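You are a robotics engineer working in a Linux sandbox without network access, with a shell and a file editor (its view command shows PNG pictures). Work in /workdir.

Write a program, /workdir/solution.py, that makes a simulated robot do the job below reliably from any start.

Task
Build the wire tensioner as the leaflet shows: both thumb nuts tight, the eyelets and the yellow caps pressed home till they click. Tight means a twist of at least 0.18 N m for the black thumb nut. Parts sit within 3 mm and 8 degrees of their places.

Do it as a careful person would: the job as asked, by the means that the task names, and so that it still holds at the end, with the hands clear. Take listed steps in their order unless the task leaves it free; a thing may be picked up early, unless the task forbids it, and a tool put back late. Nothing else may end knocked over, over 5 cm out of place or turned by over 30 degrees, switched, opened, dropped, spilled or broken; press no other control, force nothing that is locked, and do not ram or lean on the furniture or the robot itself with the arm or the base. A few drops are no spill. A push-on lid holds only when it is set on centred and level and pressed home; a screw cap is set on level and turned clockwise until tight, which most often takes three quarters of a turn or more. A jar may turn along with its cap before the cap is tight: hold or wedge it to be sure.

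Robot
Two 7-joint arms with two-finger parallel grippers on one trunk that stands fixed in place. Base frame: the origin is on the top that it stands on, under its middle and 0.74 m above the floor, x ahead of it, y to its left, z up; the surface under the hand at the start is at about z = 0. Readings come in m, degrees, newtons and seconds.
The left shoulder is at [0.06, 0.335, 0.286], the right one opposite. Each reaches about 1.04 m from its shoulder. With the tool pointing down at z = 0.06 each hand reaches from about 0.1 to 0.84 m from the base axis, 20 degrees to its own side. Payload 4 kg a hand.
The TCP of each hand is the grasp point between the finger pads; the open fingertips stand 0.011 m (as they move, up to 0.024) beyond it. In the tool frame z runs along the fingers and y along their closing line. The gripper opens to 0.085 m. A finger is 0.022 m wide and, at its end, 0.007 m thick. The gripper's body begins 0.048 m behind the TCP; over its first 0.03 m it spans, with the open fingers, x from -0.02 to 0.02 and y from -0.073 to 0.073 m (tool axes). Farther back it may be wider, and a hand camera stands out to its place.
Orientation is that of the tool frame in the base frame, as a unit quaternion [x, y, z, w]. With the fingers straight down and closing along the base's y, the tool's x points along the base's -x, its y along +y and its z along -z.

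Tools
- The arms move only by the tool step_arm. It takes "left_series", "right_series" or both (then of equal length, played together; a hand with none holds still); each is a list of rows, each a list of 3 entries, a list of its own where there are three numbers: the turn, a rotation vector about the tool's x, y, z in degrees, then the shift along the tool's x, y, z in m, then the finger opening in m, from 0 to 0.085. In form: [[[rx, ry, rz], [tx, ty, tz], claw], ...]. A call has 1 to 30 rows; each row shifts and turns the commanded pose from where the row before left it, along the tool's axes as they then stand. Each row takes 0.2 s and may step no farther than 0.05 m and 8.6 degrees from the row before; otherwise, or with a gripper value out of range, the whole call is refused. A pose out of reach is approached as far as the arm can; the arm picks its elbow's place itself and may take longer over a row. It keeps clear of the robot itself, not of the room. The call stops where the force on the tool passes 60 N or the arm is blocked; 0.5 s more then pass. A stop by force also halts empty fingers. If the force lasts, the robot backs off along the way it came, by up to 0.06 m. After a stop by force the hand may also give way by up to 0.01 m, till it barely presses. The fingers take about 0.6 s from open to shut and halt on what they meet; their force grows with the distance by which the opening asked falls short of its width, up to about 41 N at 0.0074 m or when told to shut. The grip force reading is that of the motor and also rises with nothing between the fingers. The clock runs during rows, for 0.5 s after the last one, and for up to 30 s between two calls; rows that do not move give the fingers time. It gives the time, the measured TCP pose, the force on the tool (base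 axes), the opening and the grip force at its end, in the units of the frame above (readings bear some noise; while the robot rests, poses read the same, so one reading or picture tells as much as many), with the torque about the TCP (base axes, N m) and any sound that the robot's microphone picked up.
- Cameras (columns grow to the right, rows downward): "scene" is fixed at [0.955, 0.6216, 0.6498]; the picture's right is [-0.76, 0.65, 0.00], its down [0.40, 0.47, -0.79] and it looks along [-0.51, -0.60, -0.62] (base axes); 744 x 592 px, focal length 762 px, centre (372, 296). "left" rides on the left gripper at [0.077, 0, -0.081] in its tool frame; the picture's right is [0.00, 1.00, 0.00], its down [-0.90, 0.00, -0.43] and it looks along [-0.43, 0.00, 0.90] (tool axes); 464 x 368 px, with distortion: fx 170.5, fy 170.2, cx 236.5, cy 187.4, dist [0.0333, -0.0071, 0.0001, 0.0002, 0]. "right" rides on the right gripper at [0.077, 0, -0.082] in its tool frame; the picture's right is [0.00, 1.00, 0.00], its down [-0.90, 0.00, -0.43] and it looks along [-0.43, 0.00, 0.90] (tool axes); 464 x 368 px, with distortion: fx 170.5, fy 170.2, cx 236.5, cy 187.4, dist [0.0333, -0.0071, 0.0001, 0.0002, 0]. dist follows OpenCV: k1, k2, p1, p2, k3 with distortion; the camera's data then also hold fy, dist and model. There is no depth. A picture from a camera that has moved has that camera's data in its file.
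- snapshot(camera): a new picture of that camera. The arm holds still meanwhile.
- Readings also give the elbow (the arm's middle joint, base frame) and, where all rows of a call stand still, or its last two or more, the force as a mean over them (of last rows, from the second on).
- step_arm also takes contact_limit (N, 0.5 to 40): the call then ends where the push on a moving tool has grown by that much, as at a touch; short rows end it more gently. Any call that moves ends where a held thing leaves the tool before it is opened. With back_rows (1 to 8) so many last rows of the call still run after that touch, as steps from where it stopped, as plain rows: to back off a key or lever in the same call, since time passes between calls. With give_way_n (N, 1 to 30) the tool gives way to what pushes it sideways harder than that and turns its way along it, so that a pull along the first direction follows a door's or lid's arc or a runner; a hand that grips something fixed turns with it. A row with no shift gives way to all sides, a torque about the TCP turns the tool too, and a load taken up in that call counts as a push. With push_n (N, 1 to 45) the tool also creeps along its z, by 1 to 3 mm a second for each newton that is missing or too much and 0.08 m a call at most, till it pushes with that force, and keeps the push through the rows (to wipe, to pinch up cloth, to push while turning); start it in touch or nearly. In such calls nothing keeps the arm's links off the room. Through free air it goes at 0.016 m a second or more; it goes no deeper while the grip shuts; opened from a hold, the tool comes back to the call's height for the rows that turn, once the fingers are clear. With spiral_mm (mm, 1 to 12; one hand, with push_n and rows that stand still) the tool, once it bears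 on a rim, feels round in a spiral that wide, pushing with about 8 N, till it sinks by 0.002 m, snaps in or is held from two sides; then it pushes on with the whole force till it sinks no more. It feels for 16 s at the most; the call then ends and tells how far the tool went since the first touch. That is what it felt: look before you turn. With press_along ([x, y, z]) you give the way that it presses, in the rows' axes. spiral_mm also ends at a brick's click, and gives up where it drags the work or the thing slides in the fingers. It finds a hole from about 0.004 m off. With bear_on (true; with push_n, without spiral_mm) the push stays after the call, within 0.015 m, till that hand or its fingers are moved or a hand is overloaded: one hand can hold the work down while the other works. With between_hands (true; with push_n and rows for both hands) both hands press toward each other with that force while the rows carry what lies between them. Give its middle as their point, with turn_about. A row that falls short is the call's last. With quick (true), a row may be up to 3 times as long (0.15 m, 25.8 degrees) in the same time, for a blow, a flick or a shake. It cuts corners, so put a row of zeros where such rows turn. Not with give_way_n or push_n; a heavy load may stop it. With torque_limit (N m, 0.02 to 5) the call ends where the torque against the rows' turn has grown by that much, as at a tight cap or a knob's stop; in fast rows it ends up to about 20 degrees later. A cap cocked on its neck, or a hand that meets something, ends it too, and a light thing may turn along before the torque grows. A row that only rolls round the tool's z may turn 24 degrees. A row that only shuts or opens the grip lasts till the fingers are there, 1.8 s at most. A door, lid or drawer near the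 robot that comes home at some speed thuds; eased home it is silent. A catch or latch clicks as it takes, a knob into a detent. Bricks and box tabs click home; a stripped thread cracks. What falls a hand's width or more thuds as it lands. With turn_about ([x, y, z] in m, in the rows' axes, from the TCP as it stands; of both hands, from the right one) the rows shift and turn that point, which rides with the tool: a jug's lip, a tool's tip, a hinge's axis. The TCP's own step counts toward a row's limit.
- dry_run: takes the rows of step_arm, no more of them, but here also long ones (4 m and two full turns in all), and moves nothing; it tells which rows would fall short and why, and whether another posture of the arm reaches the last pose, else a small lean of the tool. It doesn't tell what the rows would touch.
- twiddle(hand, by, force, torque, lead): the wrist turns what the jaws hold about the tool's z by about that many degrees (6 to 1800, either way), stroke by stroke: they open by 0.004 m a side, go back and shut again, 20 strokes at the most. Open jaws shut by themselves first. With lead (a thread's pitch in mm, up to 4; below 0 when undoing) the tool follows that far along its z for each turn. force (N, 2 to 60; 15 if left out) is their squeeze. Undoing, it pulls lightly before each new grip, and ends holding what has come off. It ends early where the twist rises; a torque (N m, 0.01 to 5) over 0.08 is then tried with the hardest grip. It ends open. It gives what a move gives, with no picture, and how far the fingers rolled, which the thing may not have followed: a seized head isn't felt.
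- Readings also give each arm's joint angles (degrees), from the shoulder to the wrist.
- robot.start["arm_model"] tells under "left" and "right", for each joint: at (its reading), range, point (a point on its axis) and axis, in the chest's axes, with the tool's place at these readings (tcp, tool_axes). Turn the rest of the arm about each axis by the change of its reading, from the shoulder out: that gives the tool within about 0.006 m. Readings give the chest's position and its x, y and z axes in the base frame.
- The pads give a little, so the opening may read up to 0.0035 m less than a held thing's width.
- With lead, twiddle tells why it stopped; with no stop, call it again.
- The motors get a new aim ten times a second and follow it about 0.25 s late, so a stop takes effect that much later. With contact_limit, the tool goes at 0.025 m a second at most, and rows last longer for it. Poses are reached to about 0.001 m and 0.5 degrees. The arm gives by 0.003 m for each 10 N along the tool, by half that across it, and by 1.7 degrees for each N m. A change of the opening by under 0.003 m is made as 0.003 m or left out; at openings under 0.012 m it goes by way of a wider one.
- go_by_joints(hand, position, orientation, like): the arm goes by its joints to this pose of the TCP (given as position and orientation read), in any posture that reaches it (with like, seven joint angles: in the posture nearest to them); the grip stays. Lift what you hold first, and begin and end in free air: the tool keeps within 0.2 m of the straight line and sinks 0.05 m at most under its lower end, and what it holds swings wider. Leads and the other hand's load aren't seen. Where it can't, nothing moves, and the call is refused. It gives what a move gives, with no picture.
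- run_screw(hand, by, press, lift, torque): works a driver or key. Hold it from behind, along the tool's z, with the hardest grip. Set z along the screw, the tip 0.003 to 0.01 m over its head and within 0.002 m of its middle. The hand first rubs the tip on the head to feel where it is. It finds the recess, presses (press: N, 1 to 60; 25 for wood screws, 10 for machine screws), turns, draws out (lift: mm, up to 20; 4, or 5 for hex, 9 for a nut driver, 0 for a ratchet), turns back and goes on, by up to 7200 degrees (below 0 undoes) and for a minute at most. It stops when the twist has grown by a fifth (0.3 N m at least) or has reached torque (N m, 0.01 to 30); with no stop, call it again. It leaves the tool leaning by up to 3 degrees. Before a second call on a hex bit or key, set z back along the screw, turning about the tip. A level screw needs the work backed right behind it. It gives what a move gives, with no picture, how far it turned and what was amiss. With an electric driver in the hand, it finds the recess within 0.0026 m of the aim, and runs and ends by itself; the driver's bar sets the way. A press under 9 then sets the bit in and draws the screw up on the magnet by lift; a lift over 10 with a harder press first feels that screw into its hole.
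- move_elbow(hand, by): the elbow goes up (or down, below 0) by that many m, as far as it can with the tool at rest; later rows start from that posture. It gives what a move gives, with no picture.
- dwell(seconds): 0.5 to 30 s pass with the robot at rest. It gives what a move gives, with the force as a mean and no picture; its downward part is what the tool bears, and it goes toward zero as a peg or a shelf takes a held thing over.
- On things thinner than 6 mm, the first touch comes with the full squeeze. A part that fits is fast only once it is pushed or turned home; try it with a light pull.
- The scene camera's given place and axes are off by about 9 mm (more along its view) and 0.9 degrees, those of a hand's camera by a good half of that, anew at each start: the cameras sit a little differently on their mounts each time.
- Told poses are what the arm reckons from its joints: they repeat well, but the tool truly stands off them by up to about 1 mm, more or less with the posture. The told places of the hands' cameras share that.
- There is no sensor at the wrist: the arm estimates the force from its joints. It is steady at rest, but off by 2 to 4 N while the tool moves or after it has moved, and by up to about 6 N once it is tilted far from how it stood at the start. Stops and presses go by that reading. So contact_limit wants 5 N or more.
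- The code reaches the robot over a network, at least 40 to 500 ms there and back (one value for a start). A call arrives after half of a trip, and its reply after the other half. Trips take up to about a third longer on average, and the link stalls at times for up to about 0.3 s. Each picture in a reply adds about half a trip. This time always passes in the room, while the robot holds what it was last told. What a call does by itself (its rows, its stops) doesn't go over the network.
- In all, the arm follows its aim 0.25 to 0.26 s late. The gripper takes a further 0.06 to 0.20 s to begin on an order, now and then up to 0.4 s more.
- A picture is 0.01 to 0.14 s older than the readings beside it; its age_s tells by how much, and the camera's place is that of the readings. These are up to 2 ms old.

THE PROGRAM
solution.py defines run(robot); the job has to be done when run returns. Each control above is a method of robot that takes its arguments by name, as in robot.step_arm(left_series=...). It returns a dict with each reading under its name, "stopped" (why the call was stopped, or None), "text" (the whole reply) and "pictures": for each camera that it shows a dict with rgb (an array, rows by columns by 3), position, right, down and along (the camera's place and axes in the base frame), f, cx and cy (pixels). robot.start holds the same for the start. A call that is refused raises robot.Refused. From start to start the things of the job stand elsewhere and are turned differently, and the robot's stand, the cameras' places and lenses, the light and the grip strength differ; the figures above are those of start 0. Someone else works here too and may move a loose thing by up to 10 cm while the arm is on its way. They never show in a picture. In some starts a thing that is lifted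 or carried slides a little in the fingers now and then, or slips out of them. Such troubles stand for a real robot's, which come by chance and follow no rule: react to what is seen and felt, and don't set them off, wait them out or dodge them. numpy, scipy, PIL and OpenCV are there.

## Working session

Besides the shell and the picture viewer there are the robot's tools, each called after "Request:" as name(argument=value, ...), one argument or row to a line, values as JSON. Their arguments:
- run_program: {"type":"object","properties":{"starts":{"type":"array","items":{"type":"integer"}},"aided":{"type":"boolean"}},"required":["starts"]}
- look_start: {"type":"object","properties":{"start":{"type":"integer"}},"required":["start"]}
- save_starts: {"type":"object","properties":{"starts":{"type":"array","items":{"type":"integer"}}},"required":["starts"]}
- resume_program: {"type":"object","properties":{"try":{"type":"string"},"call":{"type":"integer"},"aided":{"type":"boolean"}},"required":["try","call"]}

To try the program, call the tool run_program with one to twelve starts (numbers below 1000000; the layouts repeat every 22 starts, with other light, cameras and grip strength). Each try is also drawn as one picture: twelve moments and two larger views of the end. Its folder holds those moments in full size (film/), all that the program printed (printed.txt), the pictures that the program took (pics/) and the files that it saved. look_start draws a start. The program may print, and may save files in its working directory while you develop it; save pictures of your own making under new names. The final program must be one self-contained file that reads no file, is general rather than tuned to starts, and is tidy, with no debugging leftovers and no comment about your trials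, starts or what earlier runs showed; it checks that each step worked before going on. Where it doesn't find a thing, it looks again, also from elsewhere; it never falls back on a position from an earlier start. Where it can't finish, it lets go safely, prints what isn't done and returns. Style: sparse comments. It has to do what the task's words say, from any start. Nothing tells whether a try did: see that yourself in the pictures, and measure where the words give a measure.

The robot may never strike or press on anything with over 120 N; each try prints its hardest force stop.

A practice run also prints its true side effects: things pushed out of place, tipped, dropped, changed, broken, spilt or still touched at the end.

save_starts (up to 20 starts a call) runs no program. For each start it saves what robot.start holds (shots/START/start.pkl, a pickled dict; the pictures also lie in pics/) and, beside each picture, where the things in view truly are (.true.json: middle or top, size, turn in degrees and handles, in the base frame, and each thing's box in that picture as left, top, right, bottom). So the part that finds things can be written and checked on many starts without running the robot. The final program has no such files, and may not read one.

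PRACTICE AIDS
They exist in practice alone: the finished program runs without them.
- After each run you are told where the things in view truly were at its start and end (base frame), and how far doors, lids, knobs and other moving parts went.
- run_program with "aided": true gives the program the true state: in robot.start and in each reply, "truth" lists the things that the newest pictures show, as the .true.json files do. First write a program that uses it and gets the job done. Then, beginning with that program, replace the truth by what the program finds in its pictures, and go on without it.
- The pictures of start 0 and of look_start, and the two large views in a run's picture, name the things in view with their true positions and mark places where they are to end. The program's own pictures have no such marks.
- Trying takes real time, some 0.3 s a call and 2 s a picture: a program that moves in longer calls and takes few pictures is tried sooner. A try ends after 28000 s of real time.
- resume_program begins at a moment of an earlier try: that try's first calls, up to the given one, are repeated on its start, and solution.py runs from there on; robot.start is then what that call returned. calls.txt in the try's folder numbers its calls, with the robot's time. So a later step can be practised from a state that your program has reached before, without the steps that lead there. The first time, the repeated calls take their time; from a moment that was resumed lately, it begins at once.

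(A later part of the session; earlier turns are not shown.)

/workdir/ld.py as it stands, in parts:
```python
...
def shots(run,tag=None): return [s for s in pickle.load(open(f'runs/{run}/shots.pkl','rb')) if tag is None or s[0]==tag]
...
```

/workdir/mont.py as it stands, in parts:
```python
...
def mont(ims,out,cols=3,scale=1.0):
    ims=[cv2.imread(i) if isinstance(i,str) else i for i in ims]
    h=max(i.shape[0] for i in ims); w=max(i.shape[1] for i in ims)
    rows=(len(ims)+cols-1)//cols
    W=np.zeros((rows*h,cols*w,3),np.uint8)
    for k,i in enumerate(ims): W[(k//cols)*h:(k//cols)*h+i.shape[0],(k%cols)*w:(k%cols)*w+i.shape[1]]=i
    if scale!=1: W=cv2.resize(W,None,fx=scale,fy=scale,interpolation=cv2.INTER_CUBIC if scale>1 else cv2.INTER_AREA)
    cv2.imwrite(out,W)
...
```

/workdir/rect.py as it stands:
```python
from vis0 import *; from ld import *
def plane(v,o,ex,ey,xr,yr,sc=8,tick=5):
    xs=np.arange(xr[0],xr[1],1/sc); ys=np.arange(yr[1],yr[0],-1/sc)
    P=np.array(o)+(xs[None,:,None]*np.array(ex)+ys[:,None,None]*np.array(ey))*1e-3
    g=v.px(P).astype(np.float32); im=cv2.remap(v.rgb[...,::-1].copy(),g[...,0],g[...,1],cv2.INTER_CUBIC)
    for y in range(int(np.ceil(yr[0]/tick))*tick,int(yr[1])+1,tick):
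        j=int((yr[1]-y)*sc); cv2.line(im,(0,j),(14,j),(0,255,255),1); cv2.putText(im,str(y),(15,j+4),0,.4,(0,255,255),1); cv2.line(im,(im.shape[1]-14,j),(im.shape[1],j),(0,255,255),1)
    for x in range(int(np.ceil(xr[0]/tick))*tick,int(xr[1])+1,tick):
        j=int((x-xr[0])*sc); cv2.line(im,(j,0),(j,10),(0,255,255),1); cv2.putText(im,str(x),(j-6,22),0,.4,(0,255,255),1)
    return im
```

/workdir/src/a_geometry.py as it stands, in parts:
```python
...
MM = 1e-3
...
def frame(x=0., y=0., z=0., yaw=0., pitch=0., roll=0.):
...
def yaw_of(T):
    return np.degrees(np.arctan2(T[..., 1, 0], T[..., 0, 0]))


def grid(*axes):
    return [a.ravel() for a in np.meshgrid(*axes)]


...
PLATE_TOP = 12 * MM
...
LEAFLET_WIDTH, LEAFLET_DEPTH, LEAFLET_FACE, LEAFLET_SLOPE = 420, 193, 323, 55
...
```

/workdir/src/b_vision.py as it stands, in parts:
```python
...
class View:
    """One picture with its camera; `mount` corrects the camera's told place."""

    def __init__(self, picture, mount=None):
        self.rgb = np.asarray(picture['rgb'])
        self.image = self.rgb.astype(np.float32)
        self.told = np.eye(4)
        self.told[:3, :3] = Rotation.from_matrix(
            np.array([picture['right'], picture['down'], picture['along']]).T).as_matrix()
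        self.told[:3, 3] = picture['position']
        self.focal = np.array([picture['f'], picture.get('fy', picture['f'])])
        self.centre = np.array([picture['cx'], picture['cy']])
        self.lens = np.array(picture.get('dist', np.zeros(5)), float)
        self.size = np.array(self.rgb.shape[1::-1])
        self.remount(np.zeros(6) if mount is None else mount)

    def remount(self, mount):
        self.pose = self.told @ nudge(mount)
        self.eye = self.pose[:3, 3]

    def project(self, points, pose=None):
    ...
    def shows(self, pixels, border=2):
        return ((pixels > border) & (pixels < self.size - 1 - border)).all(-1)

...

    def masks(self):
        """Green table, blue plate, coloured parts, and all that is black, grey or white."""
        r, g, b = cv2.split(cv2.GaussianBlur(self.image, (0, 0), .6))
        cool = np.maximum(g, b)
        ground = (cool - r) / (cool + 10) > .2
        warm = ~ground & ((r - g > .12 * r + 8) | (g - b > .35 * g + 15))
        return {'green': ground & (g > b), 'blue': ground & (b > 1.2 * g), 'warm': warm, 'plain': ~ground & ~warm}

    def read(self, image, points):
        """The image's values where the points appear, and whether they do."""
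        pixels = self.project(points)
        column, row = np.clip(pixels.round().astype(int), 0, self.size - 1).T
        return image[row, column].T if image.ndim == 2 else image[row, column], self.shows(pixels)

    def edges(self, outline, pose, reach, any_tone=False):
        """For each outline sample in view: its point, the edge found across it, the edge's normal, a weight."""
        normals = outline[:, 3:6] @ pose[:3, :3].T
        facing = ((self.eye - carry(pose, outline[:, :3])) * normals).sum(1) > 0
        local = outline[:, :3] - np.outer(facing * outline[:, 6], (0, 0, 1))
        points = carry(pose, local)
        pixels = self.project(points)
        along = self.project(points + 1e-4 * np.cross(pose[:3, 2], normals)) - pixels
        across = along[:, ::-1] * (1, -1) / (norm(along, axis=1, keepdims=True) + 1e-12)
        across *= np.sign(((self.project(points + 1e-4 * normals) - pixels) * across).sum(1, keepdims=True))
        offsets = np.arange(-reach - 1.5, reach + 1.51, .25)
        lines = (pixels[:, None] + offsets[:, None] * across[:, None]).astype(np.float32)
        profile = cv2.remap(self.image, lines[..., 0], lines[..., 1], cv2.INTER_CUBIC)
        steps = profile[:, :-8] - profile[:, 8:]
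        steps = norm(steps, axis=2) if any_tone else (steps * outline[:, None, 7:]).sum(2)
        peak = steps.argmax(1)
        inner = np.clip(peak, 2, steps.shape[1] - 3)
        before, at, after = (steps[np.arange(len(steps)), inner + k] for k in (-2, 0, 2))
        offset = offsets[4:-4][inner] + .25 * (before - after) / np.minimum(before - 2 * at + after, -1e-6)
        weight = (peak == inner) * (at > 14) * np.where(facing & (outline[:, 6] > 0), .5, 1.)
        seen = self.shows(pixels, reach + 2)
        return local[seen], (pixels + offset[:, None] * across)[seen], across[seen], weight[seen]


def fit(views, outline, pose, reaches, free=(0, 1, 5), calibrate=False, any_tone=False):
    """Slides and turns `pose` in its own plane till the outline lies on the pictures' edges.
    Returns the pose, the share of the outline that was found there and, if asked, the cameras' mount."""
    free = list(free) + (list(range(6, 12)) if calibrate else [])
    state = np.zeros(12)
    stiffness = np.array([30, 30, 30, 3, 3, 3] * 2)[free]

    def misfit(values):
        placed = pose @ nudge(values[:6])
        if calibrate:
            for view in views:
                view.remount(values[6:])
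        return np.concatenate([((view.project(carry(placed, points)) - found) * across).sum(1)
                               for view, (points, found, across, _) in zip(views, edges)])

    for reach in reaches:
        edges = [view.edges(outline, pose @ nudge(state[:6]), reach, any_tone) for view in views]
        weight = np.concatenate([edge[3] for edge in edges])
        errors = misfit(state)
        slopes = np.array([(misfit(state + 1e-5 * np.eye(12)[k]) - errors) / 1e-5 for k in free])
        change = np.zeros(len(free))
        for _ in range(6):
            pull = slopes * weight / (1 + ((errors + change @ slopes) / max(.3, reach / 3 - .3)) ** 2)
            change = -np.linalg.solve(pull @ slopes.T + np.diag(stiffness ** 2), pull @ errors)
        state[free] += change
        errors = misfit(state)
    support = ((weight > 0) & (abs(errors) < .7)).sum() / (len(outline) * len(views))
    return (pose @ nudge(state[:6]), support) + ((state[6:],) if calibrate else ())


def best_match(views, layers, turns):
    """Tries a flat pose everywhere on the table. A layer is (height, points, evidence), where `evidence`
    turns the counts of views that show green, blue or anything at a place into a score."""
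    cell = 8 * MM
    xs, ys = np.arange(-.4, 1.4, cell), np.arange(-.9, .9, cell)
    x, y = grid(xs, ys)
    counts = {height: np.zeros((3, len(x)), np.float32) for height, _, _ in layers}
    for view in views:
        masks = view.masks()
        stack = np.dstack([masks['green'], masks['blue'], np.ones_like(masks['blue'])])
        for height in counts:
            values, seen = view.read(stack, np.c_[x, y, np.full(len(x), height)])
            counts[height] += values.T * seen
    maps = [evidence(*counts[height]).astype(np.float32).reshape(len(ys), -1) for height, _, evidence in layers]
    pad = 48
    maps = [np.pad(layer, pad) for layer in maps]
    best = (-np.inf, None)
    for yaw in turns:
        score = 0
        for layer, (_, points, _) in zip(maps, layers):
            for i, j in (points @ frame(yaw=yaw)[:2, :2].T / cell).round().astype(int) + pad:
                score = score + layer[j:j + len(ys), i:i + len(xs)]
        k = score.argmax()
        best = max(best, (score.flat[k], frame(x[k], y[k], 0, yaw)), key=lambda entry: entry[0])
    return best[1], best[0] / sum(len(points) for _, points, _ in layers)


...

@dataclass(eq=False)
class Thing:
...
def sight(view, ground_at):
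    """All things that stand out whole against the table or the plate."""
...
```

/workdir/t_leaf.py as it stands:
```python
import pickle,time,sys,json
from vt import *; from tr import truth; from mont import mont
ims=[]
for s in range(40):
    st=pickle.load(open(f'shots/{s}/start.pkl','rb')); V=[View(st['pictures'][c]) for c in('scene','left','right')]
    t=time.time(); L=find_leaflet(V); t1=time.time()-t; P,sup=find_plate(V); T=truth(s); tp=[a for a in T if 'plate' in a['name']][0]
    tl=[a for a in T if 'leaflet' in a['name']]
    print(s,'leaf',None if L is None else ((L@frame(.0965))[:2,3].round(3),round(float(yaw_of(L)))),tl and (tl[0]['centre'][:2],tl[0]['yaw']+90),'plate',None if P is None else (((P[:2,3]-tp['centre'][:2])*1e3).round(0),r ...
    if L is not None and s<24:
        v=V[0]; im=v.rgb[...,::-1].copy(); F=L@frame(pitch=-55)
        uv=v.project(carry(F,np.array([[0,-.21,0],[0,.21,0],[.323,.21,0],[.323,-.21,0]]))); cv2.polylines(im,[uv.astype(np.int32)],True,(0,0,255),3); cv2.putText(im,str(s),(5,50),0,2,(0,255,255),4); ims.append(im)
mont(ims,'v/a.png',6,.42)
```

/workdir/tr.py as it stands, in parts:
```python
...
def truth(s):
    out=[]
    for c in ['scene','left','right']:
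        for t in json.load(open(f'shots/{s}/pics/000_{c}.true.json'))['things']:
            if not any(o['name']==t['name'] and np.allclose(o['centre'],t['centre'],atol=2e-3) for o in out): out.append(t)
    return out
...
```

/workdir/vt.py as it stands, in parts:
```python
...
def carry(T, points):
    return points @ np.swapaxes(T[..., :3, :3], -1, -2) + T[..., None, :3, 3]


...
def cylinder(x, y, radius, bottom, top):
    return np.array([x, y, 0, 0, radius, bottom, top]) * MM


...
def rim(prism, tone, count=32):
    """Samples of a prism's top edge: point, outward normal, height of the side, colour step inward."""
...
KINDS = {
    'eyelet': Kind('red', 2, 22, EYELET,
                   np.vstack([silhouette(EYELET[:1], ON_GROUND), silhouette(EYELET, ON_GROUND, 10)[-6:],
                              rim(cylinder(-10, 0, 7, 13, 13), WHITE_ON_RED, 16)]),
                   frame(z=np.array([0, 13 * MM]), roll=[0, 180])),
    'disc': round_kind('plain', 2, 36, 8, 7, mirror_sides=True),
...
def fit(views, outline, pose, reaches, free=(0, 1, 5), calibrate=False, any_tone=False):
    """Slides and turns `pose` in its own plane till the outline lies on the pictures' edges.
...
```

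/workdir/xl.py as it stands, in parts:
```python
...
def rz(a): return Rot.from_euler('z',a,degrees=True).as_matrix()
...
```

View /workdir/v/a.png

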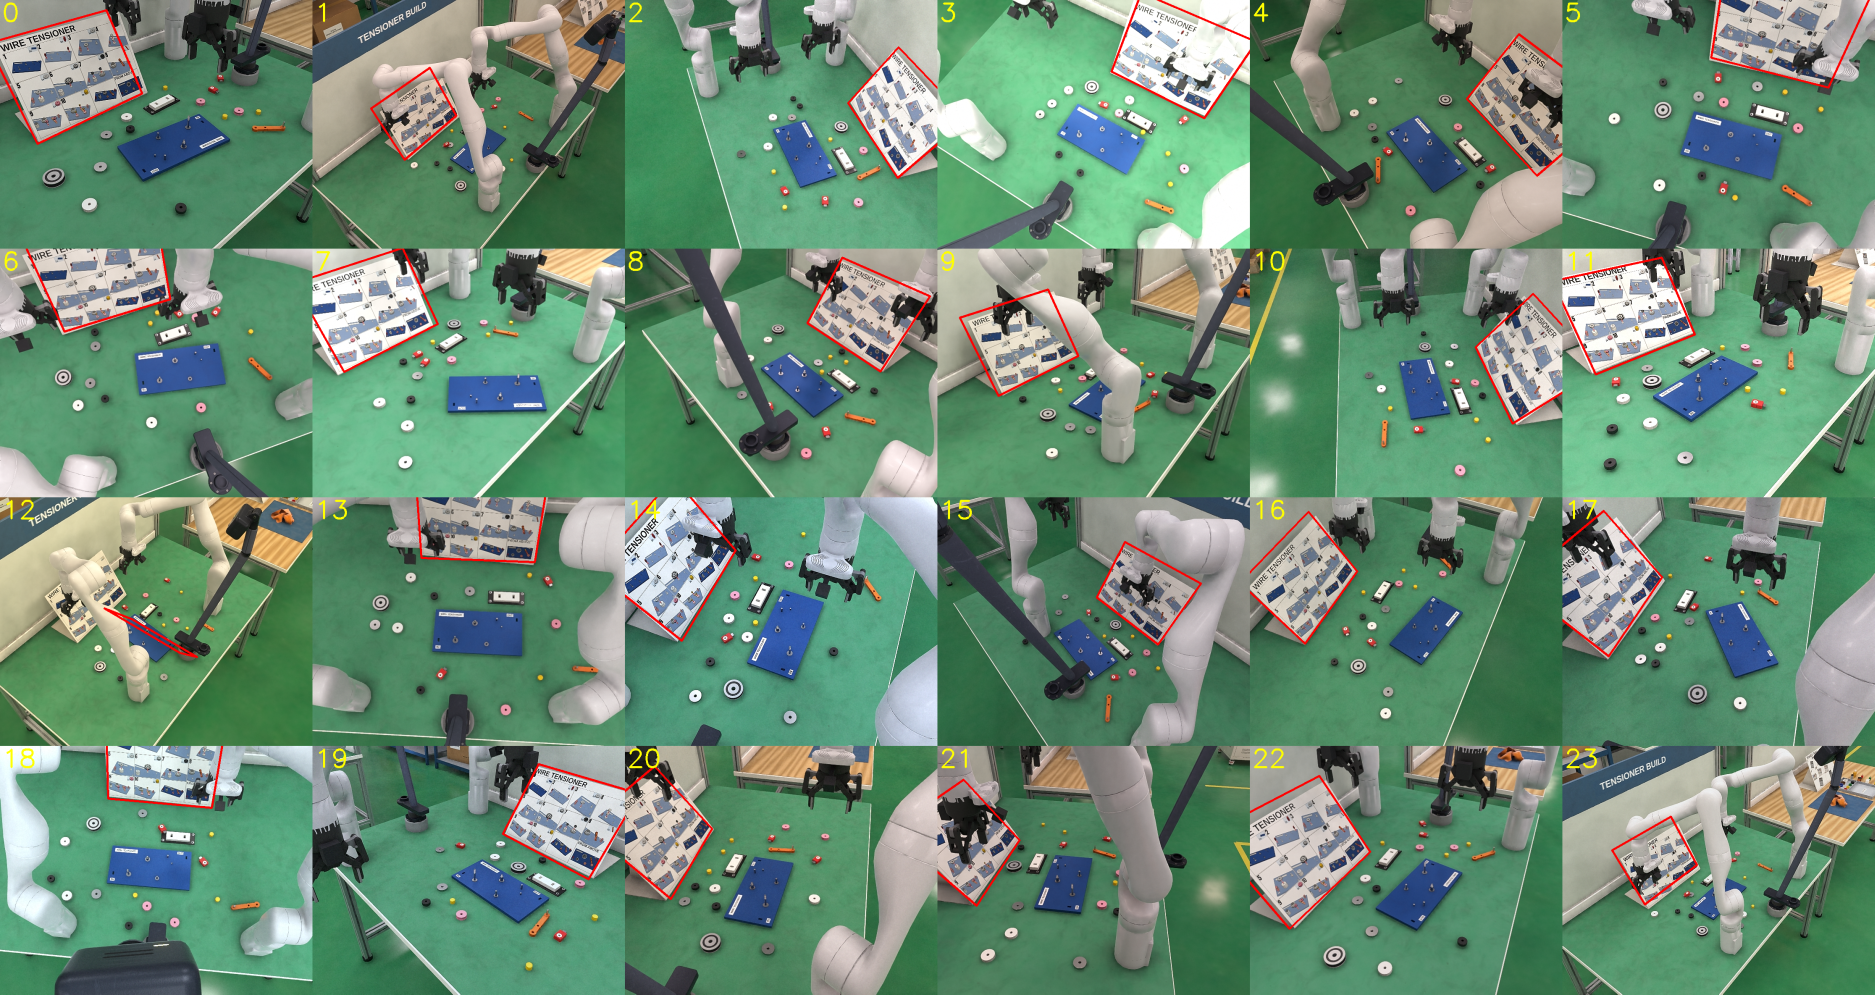

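```bash
cd /workdir && python - <<'E'
import re
p='src/b_vision.py'; s=open(p).read()
a=s.index('def best_match'); b=s.index('@dataclass(eq=False)')
s=s[:a]+'''def best_match(views, tests, layers, turns):
    """Tries a flat pose everywhere on the table. `tests` gives two masks of a view; a layer is (height, points,
    evidence), where `evidence` turns the numbers of views that pass each test at a place into a score."""
    cell, pad = 8 * MM, 48
    xs, ys = np.arange(-.4, 1.4, cell), np.arange(-.9, .9, cell)
    x, y = grid(xs, ys)
    counts = {height: np.zeros((2, len(x)), np.float32) for height, _, _ in layers}
    for view in views:
        masks = np.dstack(tests(view))
        for height in counts:
            values, seen = view.read(masks, np.c_[x, y, np.full(len(x), height)])
            counts[height] += values.T * seen
    maps = [np.pad(evidence(*counts[height]).astype(np.float32).reshape(len(ys), -1), pad)
            for height, _, evidence in layers]
    best_score, best_pose = -np.inf, None
    for yaw in turns:
        score = 0
        for layer, (_, points, _) in zip(maps, layers):
            for i, j in (points @ frame(yaw=yaw)[:2, :2].T / cell).round().astype(int) + pad:
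                score = score + layer[j:j + len(ys), i:i + len(xs)]
        k = score.argmax()
        if score.flat[k] > best_score:
            best_score, best_pose = score.flat[k], frame(x[k], y[k], 0, yaw)
    return best_pose, best_score / sum(len(points) for _, points, _ in layers)


def patch(xs, ys):
    return np.c_[tuple(grid(xs, ys))] * MM


def find_plate(views):
    """The plate's rough pose, up to half a turn, or None."""
    inside = patch(np.linspace(-138, 138, 10), np.linspace(-63, 63, 5))
    around = np.vstack([patch(np.linspace(-140, 140, 10), [-88, 88]), patch([-163, 163], np.linspace(-65, 65, 5))])
    layers = [(PLATE_TOP, inside, lambda green, blue: np.sign(blue - green)),
              (PLATE_TOP, around, lambda green, blue: np.sign(green - blue))]
    pose, score = best_match(views, lambda view: (view.green, view.blue), layers, np.arange(0, 180, 3))
    return pose if score > .25 else None


def find_leaflet(views):
    """The middle of the stand's front edge, x pointing to its back, or None. No ray through its face
    can have reached the table, and the table shows in front of it and on both sides."""
    def tests(view):
        blue = cv2.blur(view.blue.astype(np.float32), (25, 25))
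        light = view.image[..., 2] > 90
        paper = cv2.blur((view.plain & light).astype(np.float32), (25, 25))
        return view.green | view.blue & (paper < .03), light & (paper > .1) & (blue > .02)

    half, slope = LEAFLET_WIDTH / 2, np.radians(LEAFLET_SLOPE)
    across = np.linspace(12 - half, half - 12, 12)
    layers = [(0., patch([-12, -30], across), lambda free, printed: np.sign(free) - .3)]
    for up in (12, 60, 140, 220):
        back, height = up * np.cos(slope), round(up * np.sin(slope)) * MM
        layers += [(height, patch([back], across), lambda free, printed: np.where(free, -2, np.sign(printed))),
                   (height, patch([back - 8, back + 8], [-half - 14, half + 14]), lambda free, printed: np.sign(free))]
    pose, score = best_match(views, tests, layers, np.arange(0, 360, 4))
    return pose if score > .3 else None


'''+s[b:]
a=s.index('    def masks(self)'); b=s.index('    def edges(')
s=s[:a]+'''    def read(self, image, points):
        """The image's values where the points appear, and whether they do."""
        pixels = self.project(points)
        column, row = np.clip(pixels.round().astype(int), 0, self.size - 1).T
        return image[row, column], self.shows(pixels)

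'''+s[b:]
s=s.replace('''        self.rgb = np.asarray(picture['rgb'])
        self.image = self.rgb.astype(np.float32)
''','''        self.image = np.asarray(picture['rgb'], np.float32)
''').replace('''        self.size = np.array(self.rgb.shape[1::-1])
        self.remount(np.zeros(6) if mount is None else mount)
''','''        self.size = np.array(self.image.shape[1::-1])
        self.remount(np.zeros(6) if mount is None else mount)
        r, g, b = cv2.split(cv2.GaussianBlur(self.image, (0, 0), .6))
        ground = (np.maximum(g, b) - r) / (np.maximum(g, b) + 10) > .2
        self.green, self.blue = ground & (g > b), ground & (b > 1.2 * g)
        self.warm = ~ground & ((r - g > .12 * r + 8) | (g - b > .35 * g + 15))
        self.plain = ~ground & ~self.warm
''').replace('"""One picture with its camera; `mount` corrects the camera\'s told place."""','"""One picture with its camera, sorted into table, plate, coloured things and black, grey or white ones.\n    `mount` corrects the camera\'s told place."""')
s=s.replace("    masks = view.masks()\n","")
s=re.sub(r"masks\['(\w+)'\]",r"view.\1",s)
open(p,'w').write(s)
E
cat src/a_geometry.py src/b_vision.py > vt.py
sed -i 's/P,sup=find_plate(V)/P=find_plate(V); sup=0/; s/v.rgb\[...,::-1\].copy()/v.image[...,::-1].astype(np.uint8)/' t_leaf.py
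python t_leaf.py | awk '{$1=$1};1' | sed 's/array//g' | cut -c1-100
cat > t_sight.py <<'E'
import pickle,time,sys,json
from vt import *; from tr import truth; from mont import mont
from collections import defaultdict
ims=[]; st8=defaultdict(list); miss=[]; fp=[]; t0=time.time(); wh=defaultdict(list)
for s in range(40):
    st=pickle.load(open(f'shots/{s}/start.pkl','rb')); T=truth(s)
    for c in('left','right'):
        v=View(st['pictures'][c]); S=sight(v,lambda p:0.); used=set()
        im=v.image[...,::-1].astype(np.uint8).copy()
        for t in T:
            k=t['name'].split()[-1].replace('arm','lever')
            if k in('plate','leaflet'): continue
            cen=np.array(t['centre']); uv=v.project(cen[None])[0]; d=norm(cen-v.eye)
            m=[a for a in S if a.kind==k.replace('pad','disc') and norm(a.pose[:2,3]-cen[:2])<.025]
            if m:
                a=min(m,key=lambda a:norm(a.pose[:2,3]-cen[:2])); used.add(id(a)); st8[k].append((norm(a.pose[:2,3]-cen[:2])*1e3,a.support,abs((yaw_of(a.pose)-t['yaw']+180)%360-180) if k in('eyelet','lever') else 0,d)); wh[k]+=a.whiteness
            elif v.shows(uv,14) and uv[1]<195 and d<.55: miss.append((s,c[0],k,uv.round().tolist(),round(d,2))); cv2.circle(im,tuple(uv.astype(int)),14,(0,0,255),2)
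        for a in S:
            uv=v.project(a.pose[None,:3,3])[0].astype(int)
            if id(a) not in used:
                cv2.putText(im,str(a.kind),tuple(uv),0,.5,(255,0,255),2)
                if a.kind: fp.append((s,c[0],a.kind,a.pose[:2,3].round(2).tolist(),round(a.support,2)))
        if any(m[:2]==(s,c[0]) for m in miss+fp): ims.append(im)
print('time/view',(time.time()-t0)/80)
for k,a in st8.items():
    a=np.array(a); print(k,len(a),'err',np.percentile(a[:,0],[50,95]).round(1),'sup',np.percentile(a[:,1],[5,50]).round(2),'yaw',np.percentile(a[:,2],[50,80,95]).round(0),'white',np.percentile(wh[k],[5,25,50,75,95]).round(2))
print('miss',miss); print('fp',fp)
if ims: mont(ims[:16],'v/a.png',4,1.0)
E
python t_sight.py
```

```text
0 leaf (([ 0.549, -0.268]), -92) [] plate (([-2., -2.]), -180.0) 0 0.2 0.2
1 leaf (([0.633, 0.172]), 0) [] plate (([ 1., -8.]), -180.0) 0 0.2 0.2
2 leaf (([0.595, 0.332]), 88) [] plate (([2., 3.]), 0.0) 0 0.2 0.2
3 leaf (([ 0.689, -0.084]), 0) [] plate (([9., 4.]), -180.0) 0 0.2 0.2
4 leaf (([ 0.704, -0.115]), -4) ([0.68, -0.116], -6.0) plate (([ 9., -4.]), -180.0) 0 0.2 0.2
5 leaf (([ 0.673, -0.164]), 0) [] plate (([-7., 0.]), -180.0) 0 0.2 0.3
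6 leaf (([0.665, 0.116]), 0) [] plate (([ 4., -6.]), -180.0) 0 0.2 0.2
7 leaf (([ 0.557, -0.324]), -92) [] plate (([11., -4.]), 177.0) 0 0.2 0.2
8 leaf (([0.64 , 0.203]), 4) [] plate (([3., 6.]), 177.0) 0 0.2 0.2
9 leaf (([0.648, 0.125]), -4) ([0.637, 0.133], -5.0) plate (([ 3., -8.]), 177.0) 0 0.2 0.2
10 leaf (([0.579, 0.34 ]), 88) [] plate (([-6., -5.]), 0.0) 0 0.2 0.2
11 leaf (([ 0.439, -0.371]), -100) [] plate (([-2., -3.]), -180.0) 0 0.2 0.2
12 leaf (([0.609, 0.092]), 0) ([0.594, 0.097], 3.0) plate (([ 7., 10.]), -9.0) 0 0.2 0.2
13 leaf (([ 0.681, -0.036]), 0) ([0.673, -0.039], -3.0) plate (([9., 6.]), -180.0) 0 0.2 0.2
14 leaf (([0.493, 0.356]), 92) [] plate (([-10., 3.]), 0.0) 0 0.2 0.2
15 leaf (([0.513, 0.108]), 0) ([0.52, 0.11], 0.0) plate (([-6., 0.]), -2.0) 0 0.2 0.2
16 leaf (([ 0.523, -0.332]), -88) [] plate (([4., 0.]), 179.0) 0 0.2 0.2
17 leaf (([0.515, 0.316]), 88) [] plate (([-8., -5.]), 179.0) 0 0.2 0.2
18 leaf (([0.713, 0.052]), 0) [] plate (([25., 2.]), -180.0) 0 0.2 0.2
19 leaf (([0.523, 0.324]), 88) [] plate (([-6., -5.]), 0.0) 0 0.2 0.2
20 leaf (([0.541, 0.348]), 92) [] plate (([-2., 3.]), 0.0) 0 0.2 0.2
21 leaf (([ 0.689, -0.004]), 0) [] plate (([ 9., -6.]), -180.0) 0 0.2 0.2
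22 leaf (([ 0.555, -0.268]), -88) [] plate (([6., 6.]), 177.0) 0 0.2 0.2
23 leaf (([0.641, 0.172]), 0) [] plate (([1., 8.]), -177.0) 0 0.2 0.2
24 leaf (([0.594, 0.364]), 84) [] plate (([ 2., 11.]), 0.0) 0 0.2 0.2
25 leaf (([ 0.697, -0.092]), 0) [] plate (([1., 4.]), -180.0) 0 0.2 0.2
26 leaf (([ 0.688, -0.113]), -8) ([0.68, -0.116], -6.0) plate (([-7., 4.]), -180.0) 0 0.2 0.2
27 leaf (([ 0.68 , -0.165]), 4) [] plate (([ 1., -8.]), 177.0) 0 0.2 0.2
28 leaf (([0.665, 0.124]), 0) [] plate (([-4., 2.]), 177.0) 0 0.2 0.2
29 leaf (([ 0.541, -0.316]), -92) [] plate (([ 3., -4.]), 177.0) 0 0.2 0.3
30 leaf (([0.649, 0.188]), 0) [] plate (([3., 6.]), -180.0) 0 0.2 0.2
31 leaf (([0.64 , 0.133]), -4) [] plate (([3., 8.]), 177.0) 0 0.2 0.2
32 leaf (([0.589, 0.348]), 92) [] plate (([10., -5.]), 0.0) 0 0.2 0.3
33 leaf (([ 0.414, -0.332]), -96) [] plate (([ 6., -3.]), -180.0) 0 0.2 0.2
34 leaf (([0.6 , 0.107]), 4) [] plate (([-1., 10.]), 0.0) 0 0.2 0.2
35 leaf (([ 0.689, -0.036]), 0) ([0.673, -0.039], -3.0) plate (([ 1., -2.]), -180.0) 0 0.2 0.2
36 leaf (([0.515, 0.364]), 88) [] plate (([6., 3.]), 0.0) 0 0.2 0.2
37 leaf (([0.529, 0.1 ]), 0) ([0.52, 0.11], 0.0) plate (([10., -8.]), 1.0) 0 0.2 0.2
38 leaf (([ 0.515, -0.34 ]), -88) [] plate (([-4., 0.]), 179.0) 0 0.2 0.2
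39 leaf (([0.523, 0.316]), 88) [] plate (([ 0., -5.]), 179.0) 0 0.2 0.2
time/view 0.10003865659236907
disc 92 err [ 4.8 12.2] sup [0.59 0.97] yaw [0. 0. 0.] white [0.46 0.59 0.69 0.86 1.04]
pad 63 err [ 5.9 10.7] sup [0.53 0.62] yaw [0. 0. 0.] white [0.93 1.   1.01 1.05 1.07]
pulley 83 err [ 6.1 13.8] sup [0.66 1.  ] yaw [0. 0. 0.] white [0.94 0.99 1.01 1.03 1.08]
nut 61 err [ 4.8 11.2] sup [0.53 0.56] yaw [0. 0. 0.] white [0.2  0.21 0.24 0.27 0.3 ]
cap 146 err [ 6.4 12.8] sup [0.56 0.78] yaw [0. 0. 0.] white [0.82 0.9  0.95 0.99 1.03]
wheel 46 err [ 6.3 13.5] sup [0.64 0.97] yaw [0. 0. 0.] white [0.64 0.72 0.76 0.81 0.89]
eyelet 98 err [ 6.3 13.2] sup [0.7  0.82] yaw [ 1.  3. 11.] white [0.79 0.84 0.87 0.9  0.96]
lever 24 err [ 6.6 10.7] sup [0.61 0.72] yaw [  1. 178. 180.] white [0.86 0.89 0.94 0.98 1.  ]
miss [(0, 'l', 'nut', [152.0, 187.0], np.float64(0.45)), (0, 'r', 'pad', [276.0, 182.0], np.float64(0.38)), (1, 'r', 'nut', [385.0, 119.0], np.float64(0.48)), (1, 'r', 'nut', [379.0, 156.0], np.float64(0.5)), (5, 'l', 'wheel', [235.0, 23.0], np.float64(0.33)), (6, 'r', 'nut', [398.0, 96.0], np.float64(0.47)), (8, 'l', 'wheel', [344.0, 99.0], np.float64(0.36)), (8, 'l', 'nut', [36.0, 126.0], np.float64(0.46)), (8, 'r', 'nut', [350.0, 164.0], np.float64(0.46)), (9, 'l', 'nut', [109.0, 170.0], np.float64(0.55)), (9, 'r', 'nut', [434.0, 158.0], np.float64(0.53)), (10, 'l', 'wheel', [81.0, 27.0], np.float64(0.4)), (11, 'r', 'pulley', [376.0, 20.0], np.float64(0.43)), (12, 'l', 'pad', [236.0, 90.0], np.float64(0.32)), (12, 'l', 'wheel', [291.0, 17.0], np.float64(0.34)), (14, 'l', 'pad', [203.0, 115.0], np.float64(0.37)), (14, 'r', 'nut', [411.0, 39.0], np.float64(0.47)), (16, 'l', 'nut', [129.0, 181.0], np.float64(0.51)), (16, 'r', 'pad', [283.0, 187.0], np.float64(0.43)),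 (17, 'l', 'pad', [176.0, 140.0], np.float64(0.43)), (17, 'r', 'nut', [433.0, 117.0], np.float64(0.51)), (17, 'r', 'nut', [397.0, 44.0], np.float64(0.45)), (18, 'l', 'pad', [225.0, 54.0], np.float64(0.39)), (19, 'l', 'pad', [275.0, 76.0], np.float64(0.4)), (19, 'l', 'pad', [328.0, 41.0], np.float64(0.43)), (19, 'l', 'nut', [98.0, 97.0], np.float64(0.47)), (19, 'r', 'nut', [384.0, 111.0], np.float64(0.4)), (20, 'l', 'pad', [185.0, 145.0], np.float64(0.44)), (20, 'r', 'nut', [403.0, 58.0], np.float64(0.5)), (21, 'l', 'pad', [258.0, 112.0], np.float64(0.34)), (21, 'l', 'pad', [300.0, 132.0], np.float64(0.36)), (21, 'l', 'nut', [40.0, 172.0], np.float64(0.54)), (22, 'r', 'nut', [299.0, 188.0], np.float64(0.45)), (23, 'l', 'disc', [94.0, 146.0], np.float64(0.43)), (23, 'r', 'disc', [325.0, 175.0], np.float64(0.42)), (23, 'r', 'pulley', [111.0, 179.0], np.float64(0.46)), (23, 'r', 'nut', [407.0, 121.0], np.float64(0.47)), (23, 'r', 'nut', [399.0, 161.0], np.float64(0.49)), (24, 'l', 'pad', [133.0, 78.0], np.float64(0.42)), (24, 'l', 'nut', [198.0, 23.0], np.float64(0.39)), (24, 'r', 'disc', [449.0, 16.0], np.float64(0.45)), (26, 'l', 'wheel', [200.0, 158.0], np.float64(0.36)), (27, 'r', 'nut', [400.0, 152.0], np.float64(0.54)), (28, 'r', 'pad', [448.0, 100.0], np.float64(0.54)), (28, 'r', 'lever', [90.0, 44.0], np.float64(0.44)), (28, 'r', 'nut', [400.0, 95.0], np.float64(0.48)), (29, 'l', 'nut', [49.0, 155.0], np.float64(0.49)), (31, 'l', 'pad', [72.0, 94.0], np.float64(0.43)), (31, 'r', 'pad', [377.0, 160.0], np.float64(0.43)), (34, 'l', 'nut', [36.0, 52.0], np.float64(0.48)), (34, 'r', 'pad', [441.0, 105.0], np.float64(0.49)), (35, 'r', 'pulley', [217.0, 75.0], np.float64(0.36)), (35, 'r', 'nut', [448.0, 123.0], np.float64(0.53)), (37, 'r', 'disc', [449.0, 99.0], np.float64(0.52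)), (37, 'r', 'pulley', [129.0, 61.0], np.float64(0.4)), (38, 'l', 'disc', [139.0, 154.0], np.float64(0.44)), (38, 'l', 'nut', [119.0, 187.0], np.float64(0.49)), (39, 'r', 'nut', [395.0, 154.0], np.float64(0.44))]
fp [(0, 'l', 'nut', [0.77, 0.13], np.float64(0.62)), (0, 'l', 'nut', [0.59, -0.06], np.float64(0.59)), (1, 'r', 'nut', [0.49, 0.39], np.float64(0.59)), (2, 'l', 'nut', [0.82, 0.04], np.float64(1.0)), (2, 'r', 'disc', [0.64, 0.18], np.float64(0.66)), (7, 'l', 'disc', [0.56, -0.12], np.float64(0.53)), (7, 'l', 'disc', [0.43, -0.0], np.float64(0.72)), (7, 'r', 'disc', [0.43, -0.0], np.float64(0.84)), (9, 'l', 'disc', [0.49, 0.03], np.float64(0.56)), (16, 'l', 'nut', [0.83, 0.19], np.float64(0.75)), (20, 'r', 'disc', [0.8, -0.23], np.float64(0.69)), (22, 'l', 'nut', [0.59, -0.06], np.float64(0.72)), (22, 'r', 'disc', [0.26, 0.0], np.float64(0.88)), (23, 'r', 'disc', [0.48, -0.15], np.float64(0.66)), (23, 'r', 'disc', [0.46, -0.3], np.float64(0.66)), (23, 'r', 'disc', [0.34, 0.31], np.float64(0.53)), (24, 'l', 'cap', [0.78, -0.41], np.float64(0.28)), (29, 'r', 'nut', [0.71, -0.02], np.float64(0.66)), (32, 'l', 'pulley', [0.75, -0.11], np.float64(0.53)), (32, 'r', 'disc', [0.65, 0.17], np.float64(0.56)), (33, 'l', 'disc', [0.82, 0.1], np.float64(0.56)), (33, 'l', 'nut', [0.65, -0.07], np.float64(0.75)), (33, 'r', 'nut', [0.7, 0.21], np.float64(0.72)), (33, 'r', 'disc', [0.25, 0.1], np.float64(0.66)), (35, 'l', 'disc', [0.34, -0.31], np.float64(0.62)), (35, 'r', 'disc', [0.34, -0.32], np.float64(0.66)), (37, 'r', 'disc', [0.36, -0.09], np.float64(0.97)), (37, 'r', 'disc', [0.23, -0.12], np.float64(0.75)), (38, 'l', 'nut', [0.85, 0.19], np.float64(0.59)), (38, 'l', 'nut', [0.77, 0.16], np.float64(0.81)), (38, 'l', 'disc', [0.52, -0.1], np.float64(0.56))]
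```

View /workdir/v/a.png

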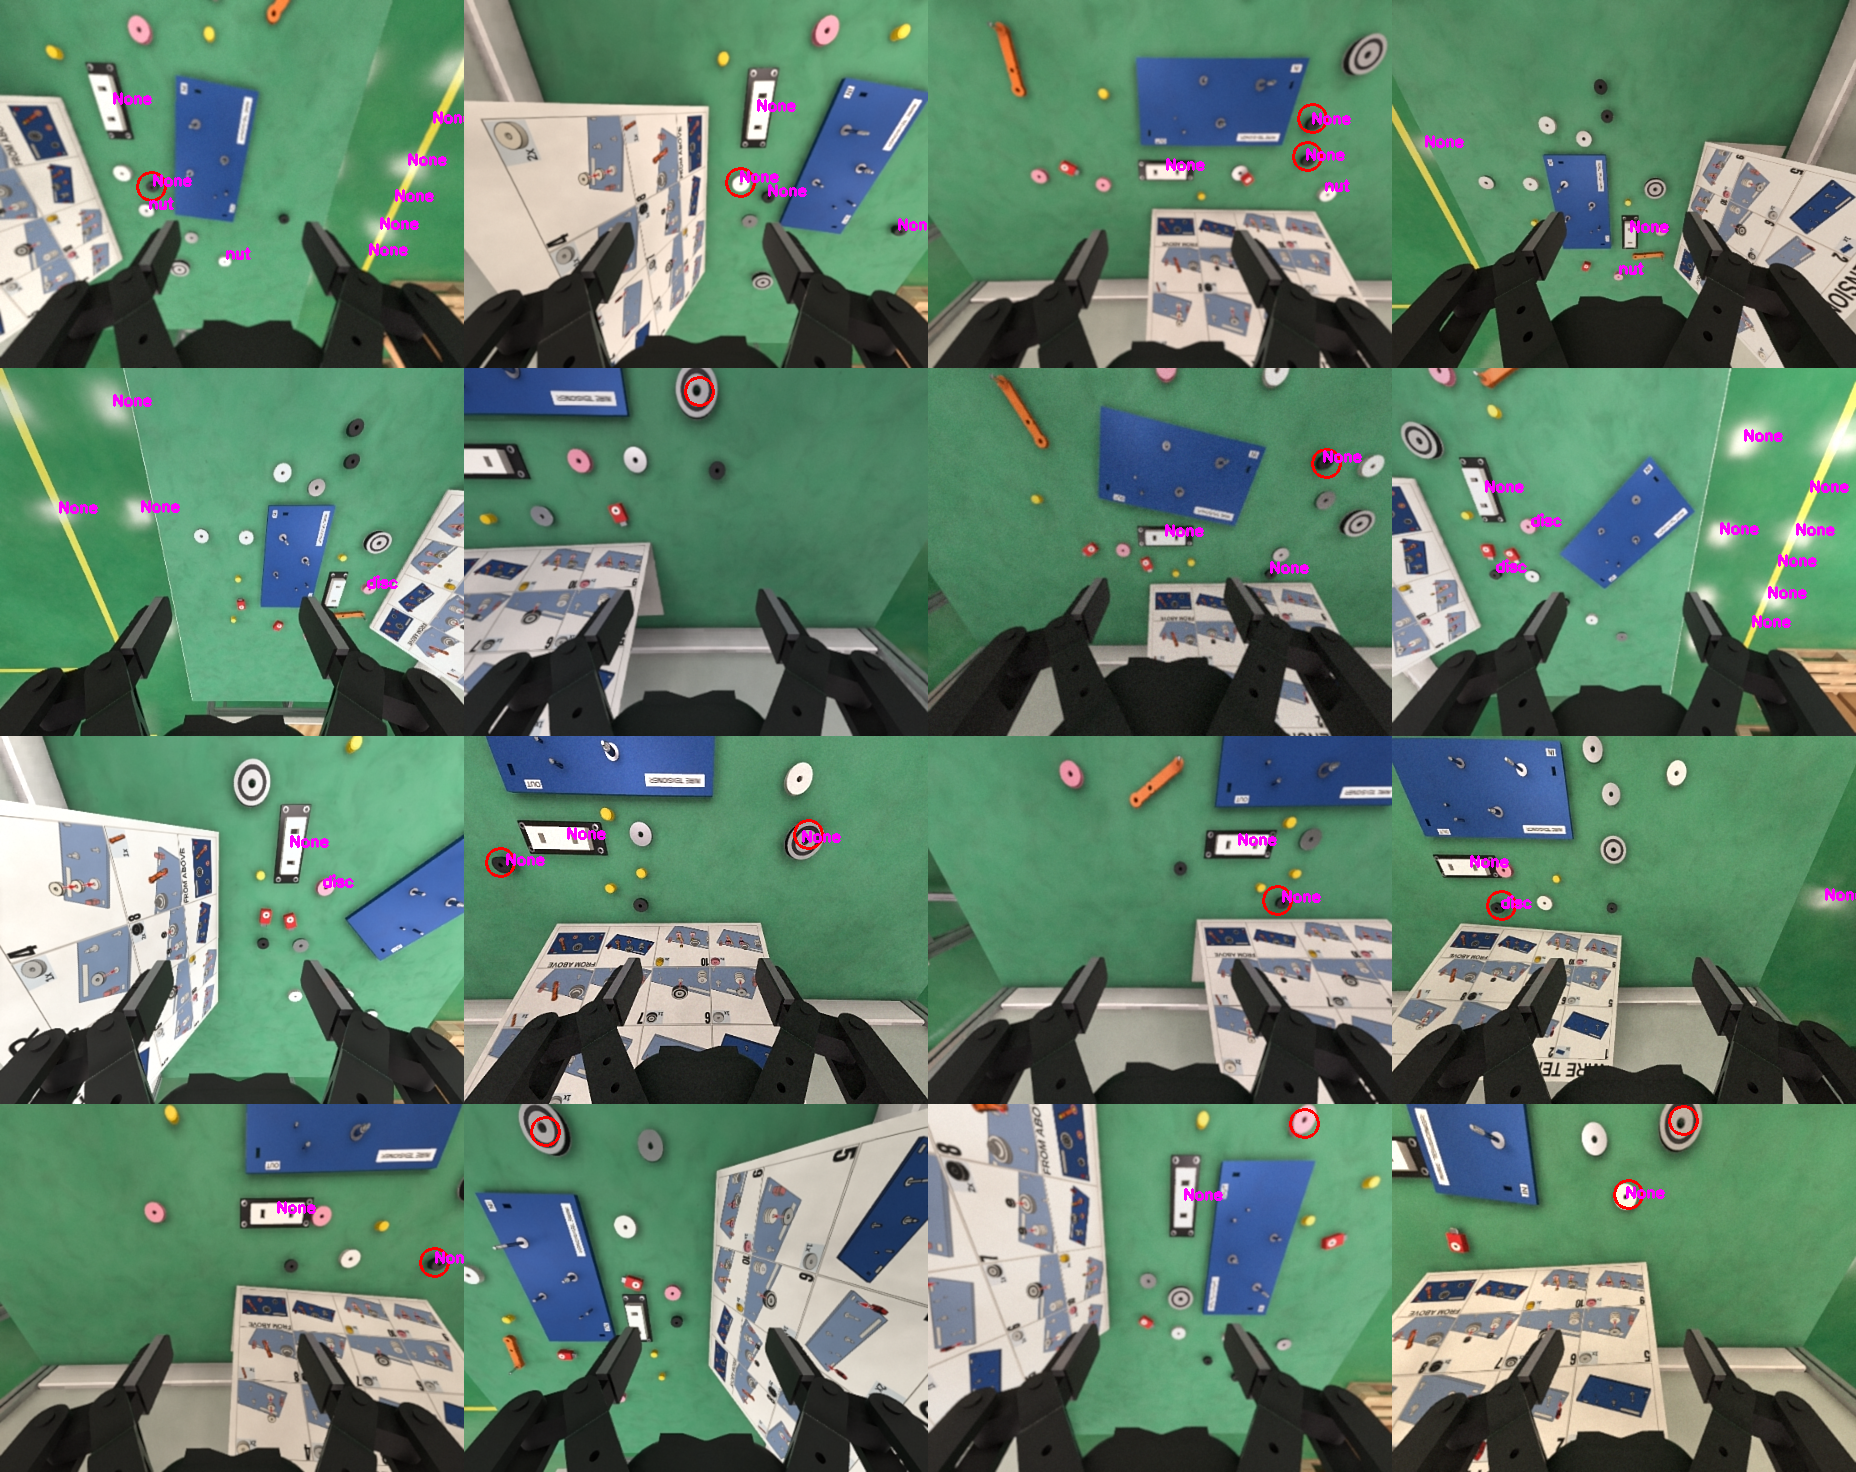

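```bash
cd /workdir && cat > t_tone.py <<'E'
import pickle,time,sys,json
from vt import *; from tr import truth
from collections import defaultdict
tones={'chroma':(1,-.7,-.3),'R':(1,0,0),'R-.3G':(1,-.3,0),'dark':(0,-1,0),'dark2':(.4,-1,0),'r-.5':(1,-.4,-.2)}
res=defaultdict(list); col=defaultdict(list)
for s in range(40):
    st=pickle.load(open(f'shots/{s}/start.pkl','rb')); T=truth(s)
    for c in('left','right'):
        v=View(st['pictures'][c]); S=sight(v,lambda p:0.)
        for t in T:
            k=t['name'].split()[-1]
            if k not in('nut','pad','disc','cap','wheel','pulley'): continue
            cen=np.array(t['centre']); m=[a for a in S if norm(a.pose[:2,3]-cen[:2])<.02 and a.seen_from<.5]
            if not m: continue
            a=m[0]; K=KINDS[k]
            p=carry(a.pose,rim(cylinder(0,0,K.width*.32,0,K.height*1e3),(0,0,0))[:,:3]); col[k].append(np.median(v.read(v.image,p)[0],0))
            for n,tone in tones.items():
              for side in(0,1):
                o=K.outline.copy(); o[:,7:]=tone; o[:,6]=side*K.height
                P,sup=fit([v],o,a.pose,(4,3,2,1.5),(0,1))
                pts,found,ac,w=v.edges(o,P,1.5); e=((found-v.project(carry(P,pts)))*ac).sum(1)[w>0]
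                res[k,n,side].append((sup,np.median(e) if len(e) else 0,np.std(e) if len(e) else 0))
for k in('nut','pad','disc','cap','wheel','pulley'):
    print(k,' | '.join(f"{n}{side} {np.percentile(np.array(res[k,n,side])[:,0],10):.2f} {np.median(np.array(res[k,n,side])[:,0]):.2f} b{np.median(np.array(res[k,n,side])[:,1]):.2f} s{np.median(np.array(res[k,n,side])[:,2]):.2f}" for n in tones for side in(0,1) if np.median(np.array(res[k,n,side])[:,0])>.7))
for k in('pulley','pad','disc'):
    c=np.array(col[k]); d=(c[:,0]-c[:,1]); i=np.argsort(d); print(k,c[i[:6] if k=='pulley' else i[-5:]].astype(int).tolist())
E
python t_tone.py; python - <<'E'
import pickle
from rect import *
S=shots('012_start11'); ims=[]
for i in(0,1,4,5):
    v=View(S[i][2]); 
    if i==0: o=[.16,.168,.008]; y=-150
    elif i==1: o=[.16,.168,.088]; y=-150
    else: o=[.365,.043,.020]; y=125
    R=rz(y); ims.append(plane(v,o,R[:,0],R[:,1],(-62,62),(-16,20),7))
mont(ims,'v/a.png',2)
E
```

```text
nut chroma0 0.69 0.88 b0.12 s0.28
pad chroma1 0.62 0.97 b0.19 s0.24 | R0 0.82 1.00 b0.16 s0.12 | R1 0.56 0.72 b-0.08 s0.42 | R-.3G0 0.82 1.00 b0.18 s0.12 | R-.3G1 0.57 0.75 b-0.07 s0.40 | r-.50 0.67 1.00 b0.21 s0.15 | r-.51 0.62 0.78 b-0.06 s0.38
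disc chroma0 0.62 0.97 b0.23 s0.23 | chroma1 0.53 0.78 b-0.10 s0.37 | R0 0.78 1.00 b-0.09 s0.15 | R-.3G0 0.81 1.00 b-0.08 s0.13 | r-.50 0.87 1.00 b-0.05 s0.13
cap chroma0 0.59 0.70 b0.16 s0.40 | chroma1 0.59 0.83 b-0.16 s0.33 | R0 0.94 1.00 b0.09 s0.12 | R-.3G0 0.84 1.00 b0.13 s0.14 | R-.3G1 0.53 0.72 b-0.12 s0.38 | r-.50 0.72 0.94 b0.15 s0.20 | r-.51 0.56 0.72 b-0.14 s0.40
wheel chroma1 0.60 0.97 b0.04 s0.27 | R0 0.76 1.00 b0.03 s0.12 | R-.3G0 0.76 1.00 b0.04 s0.12 | r-.50 0.69 1.00 b0.06 s0.12
pulley chroma1 0.72 1.00 b-0.00 s0.20 | R0 0.94 1.00 b0.10 s0.13 | R-.3G0 0.72 1.00 b0.12 s0.15 | R-.3G1 0.59 0.72 b-0.05 s0.44 | r-.50 0.66 0.91 b0.17 s0.22 | r-.51 0.62 0.81 b-0.06 s0.38
pulley [[238, 206, 219], [255, 218, 227], [255, 217, 235], [255, 214, 223], [254, 204, 219], [236, 184, 201]]
pad [[255, 243, 235], [248, 236, 221], [239, 227, 220], [235, 220, 202], [228, 211, 203]]
disc [[200, 185, 179], [247, 232, 224], [163, 148, 137], [211, 195, 199], [241, 225, 219]]
```

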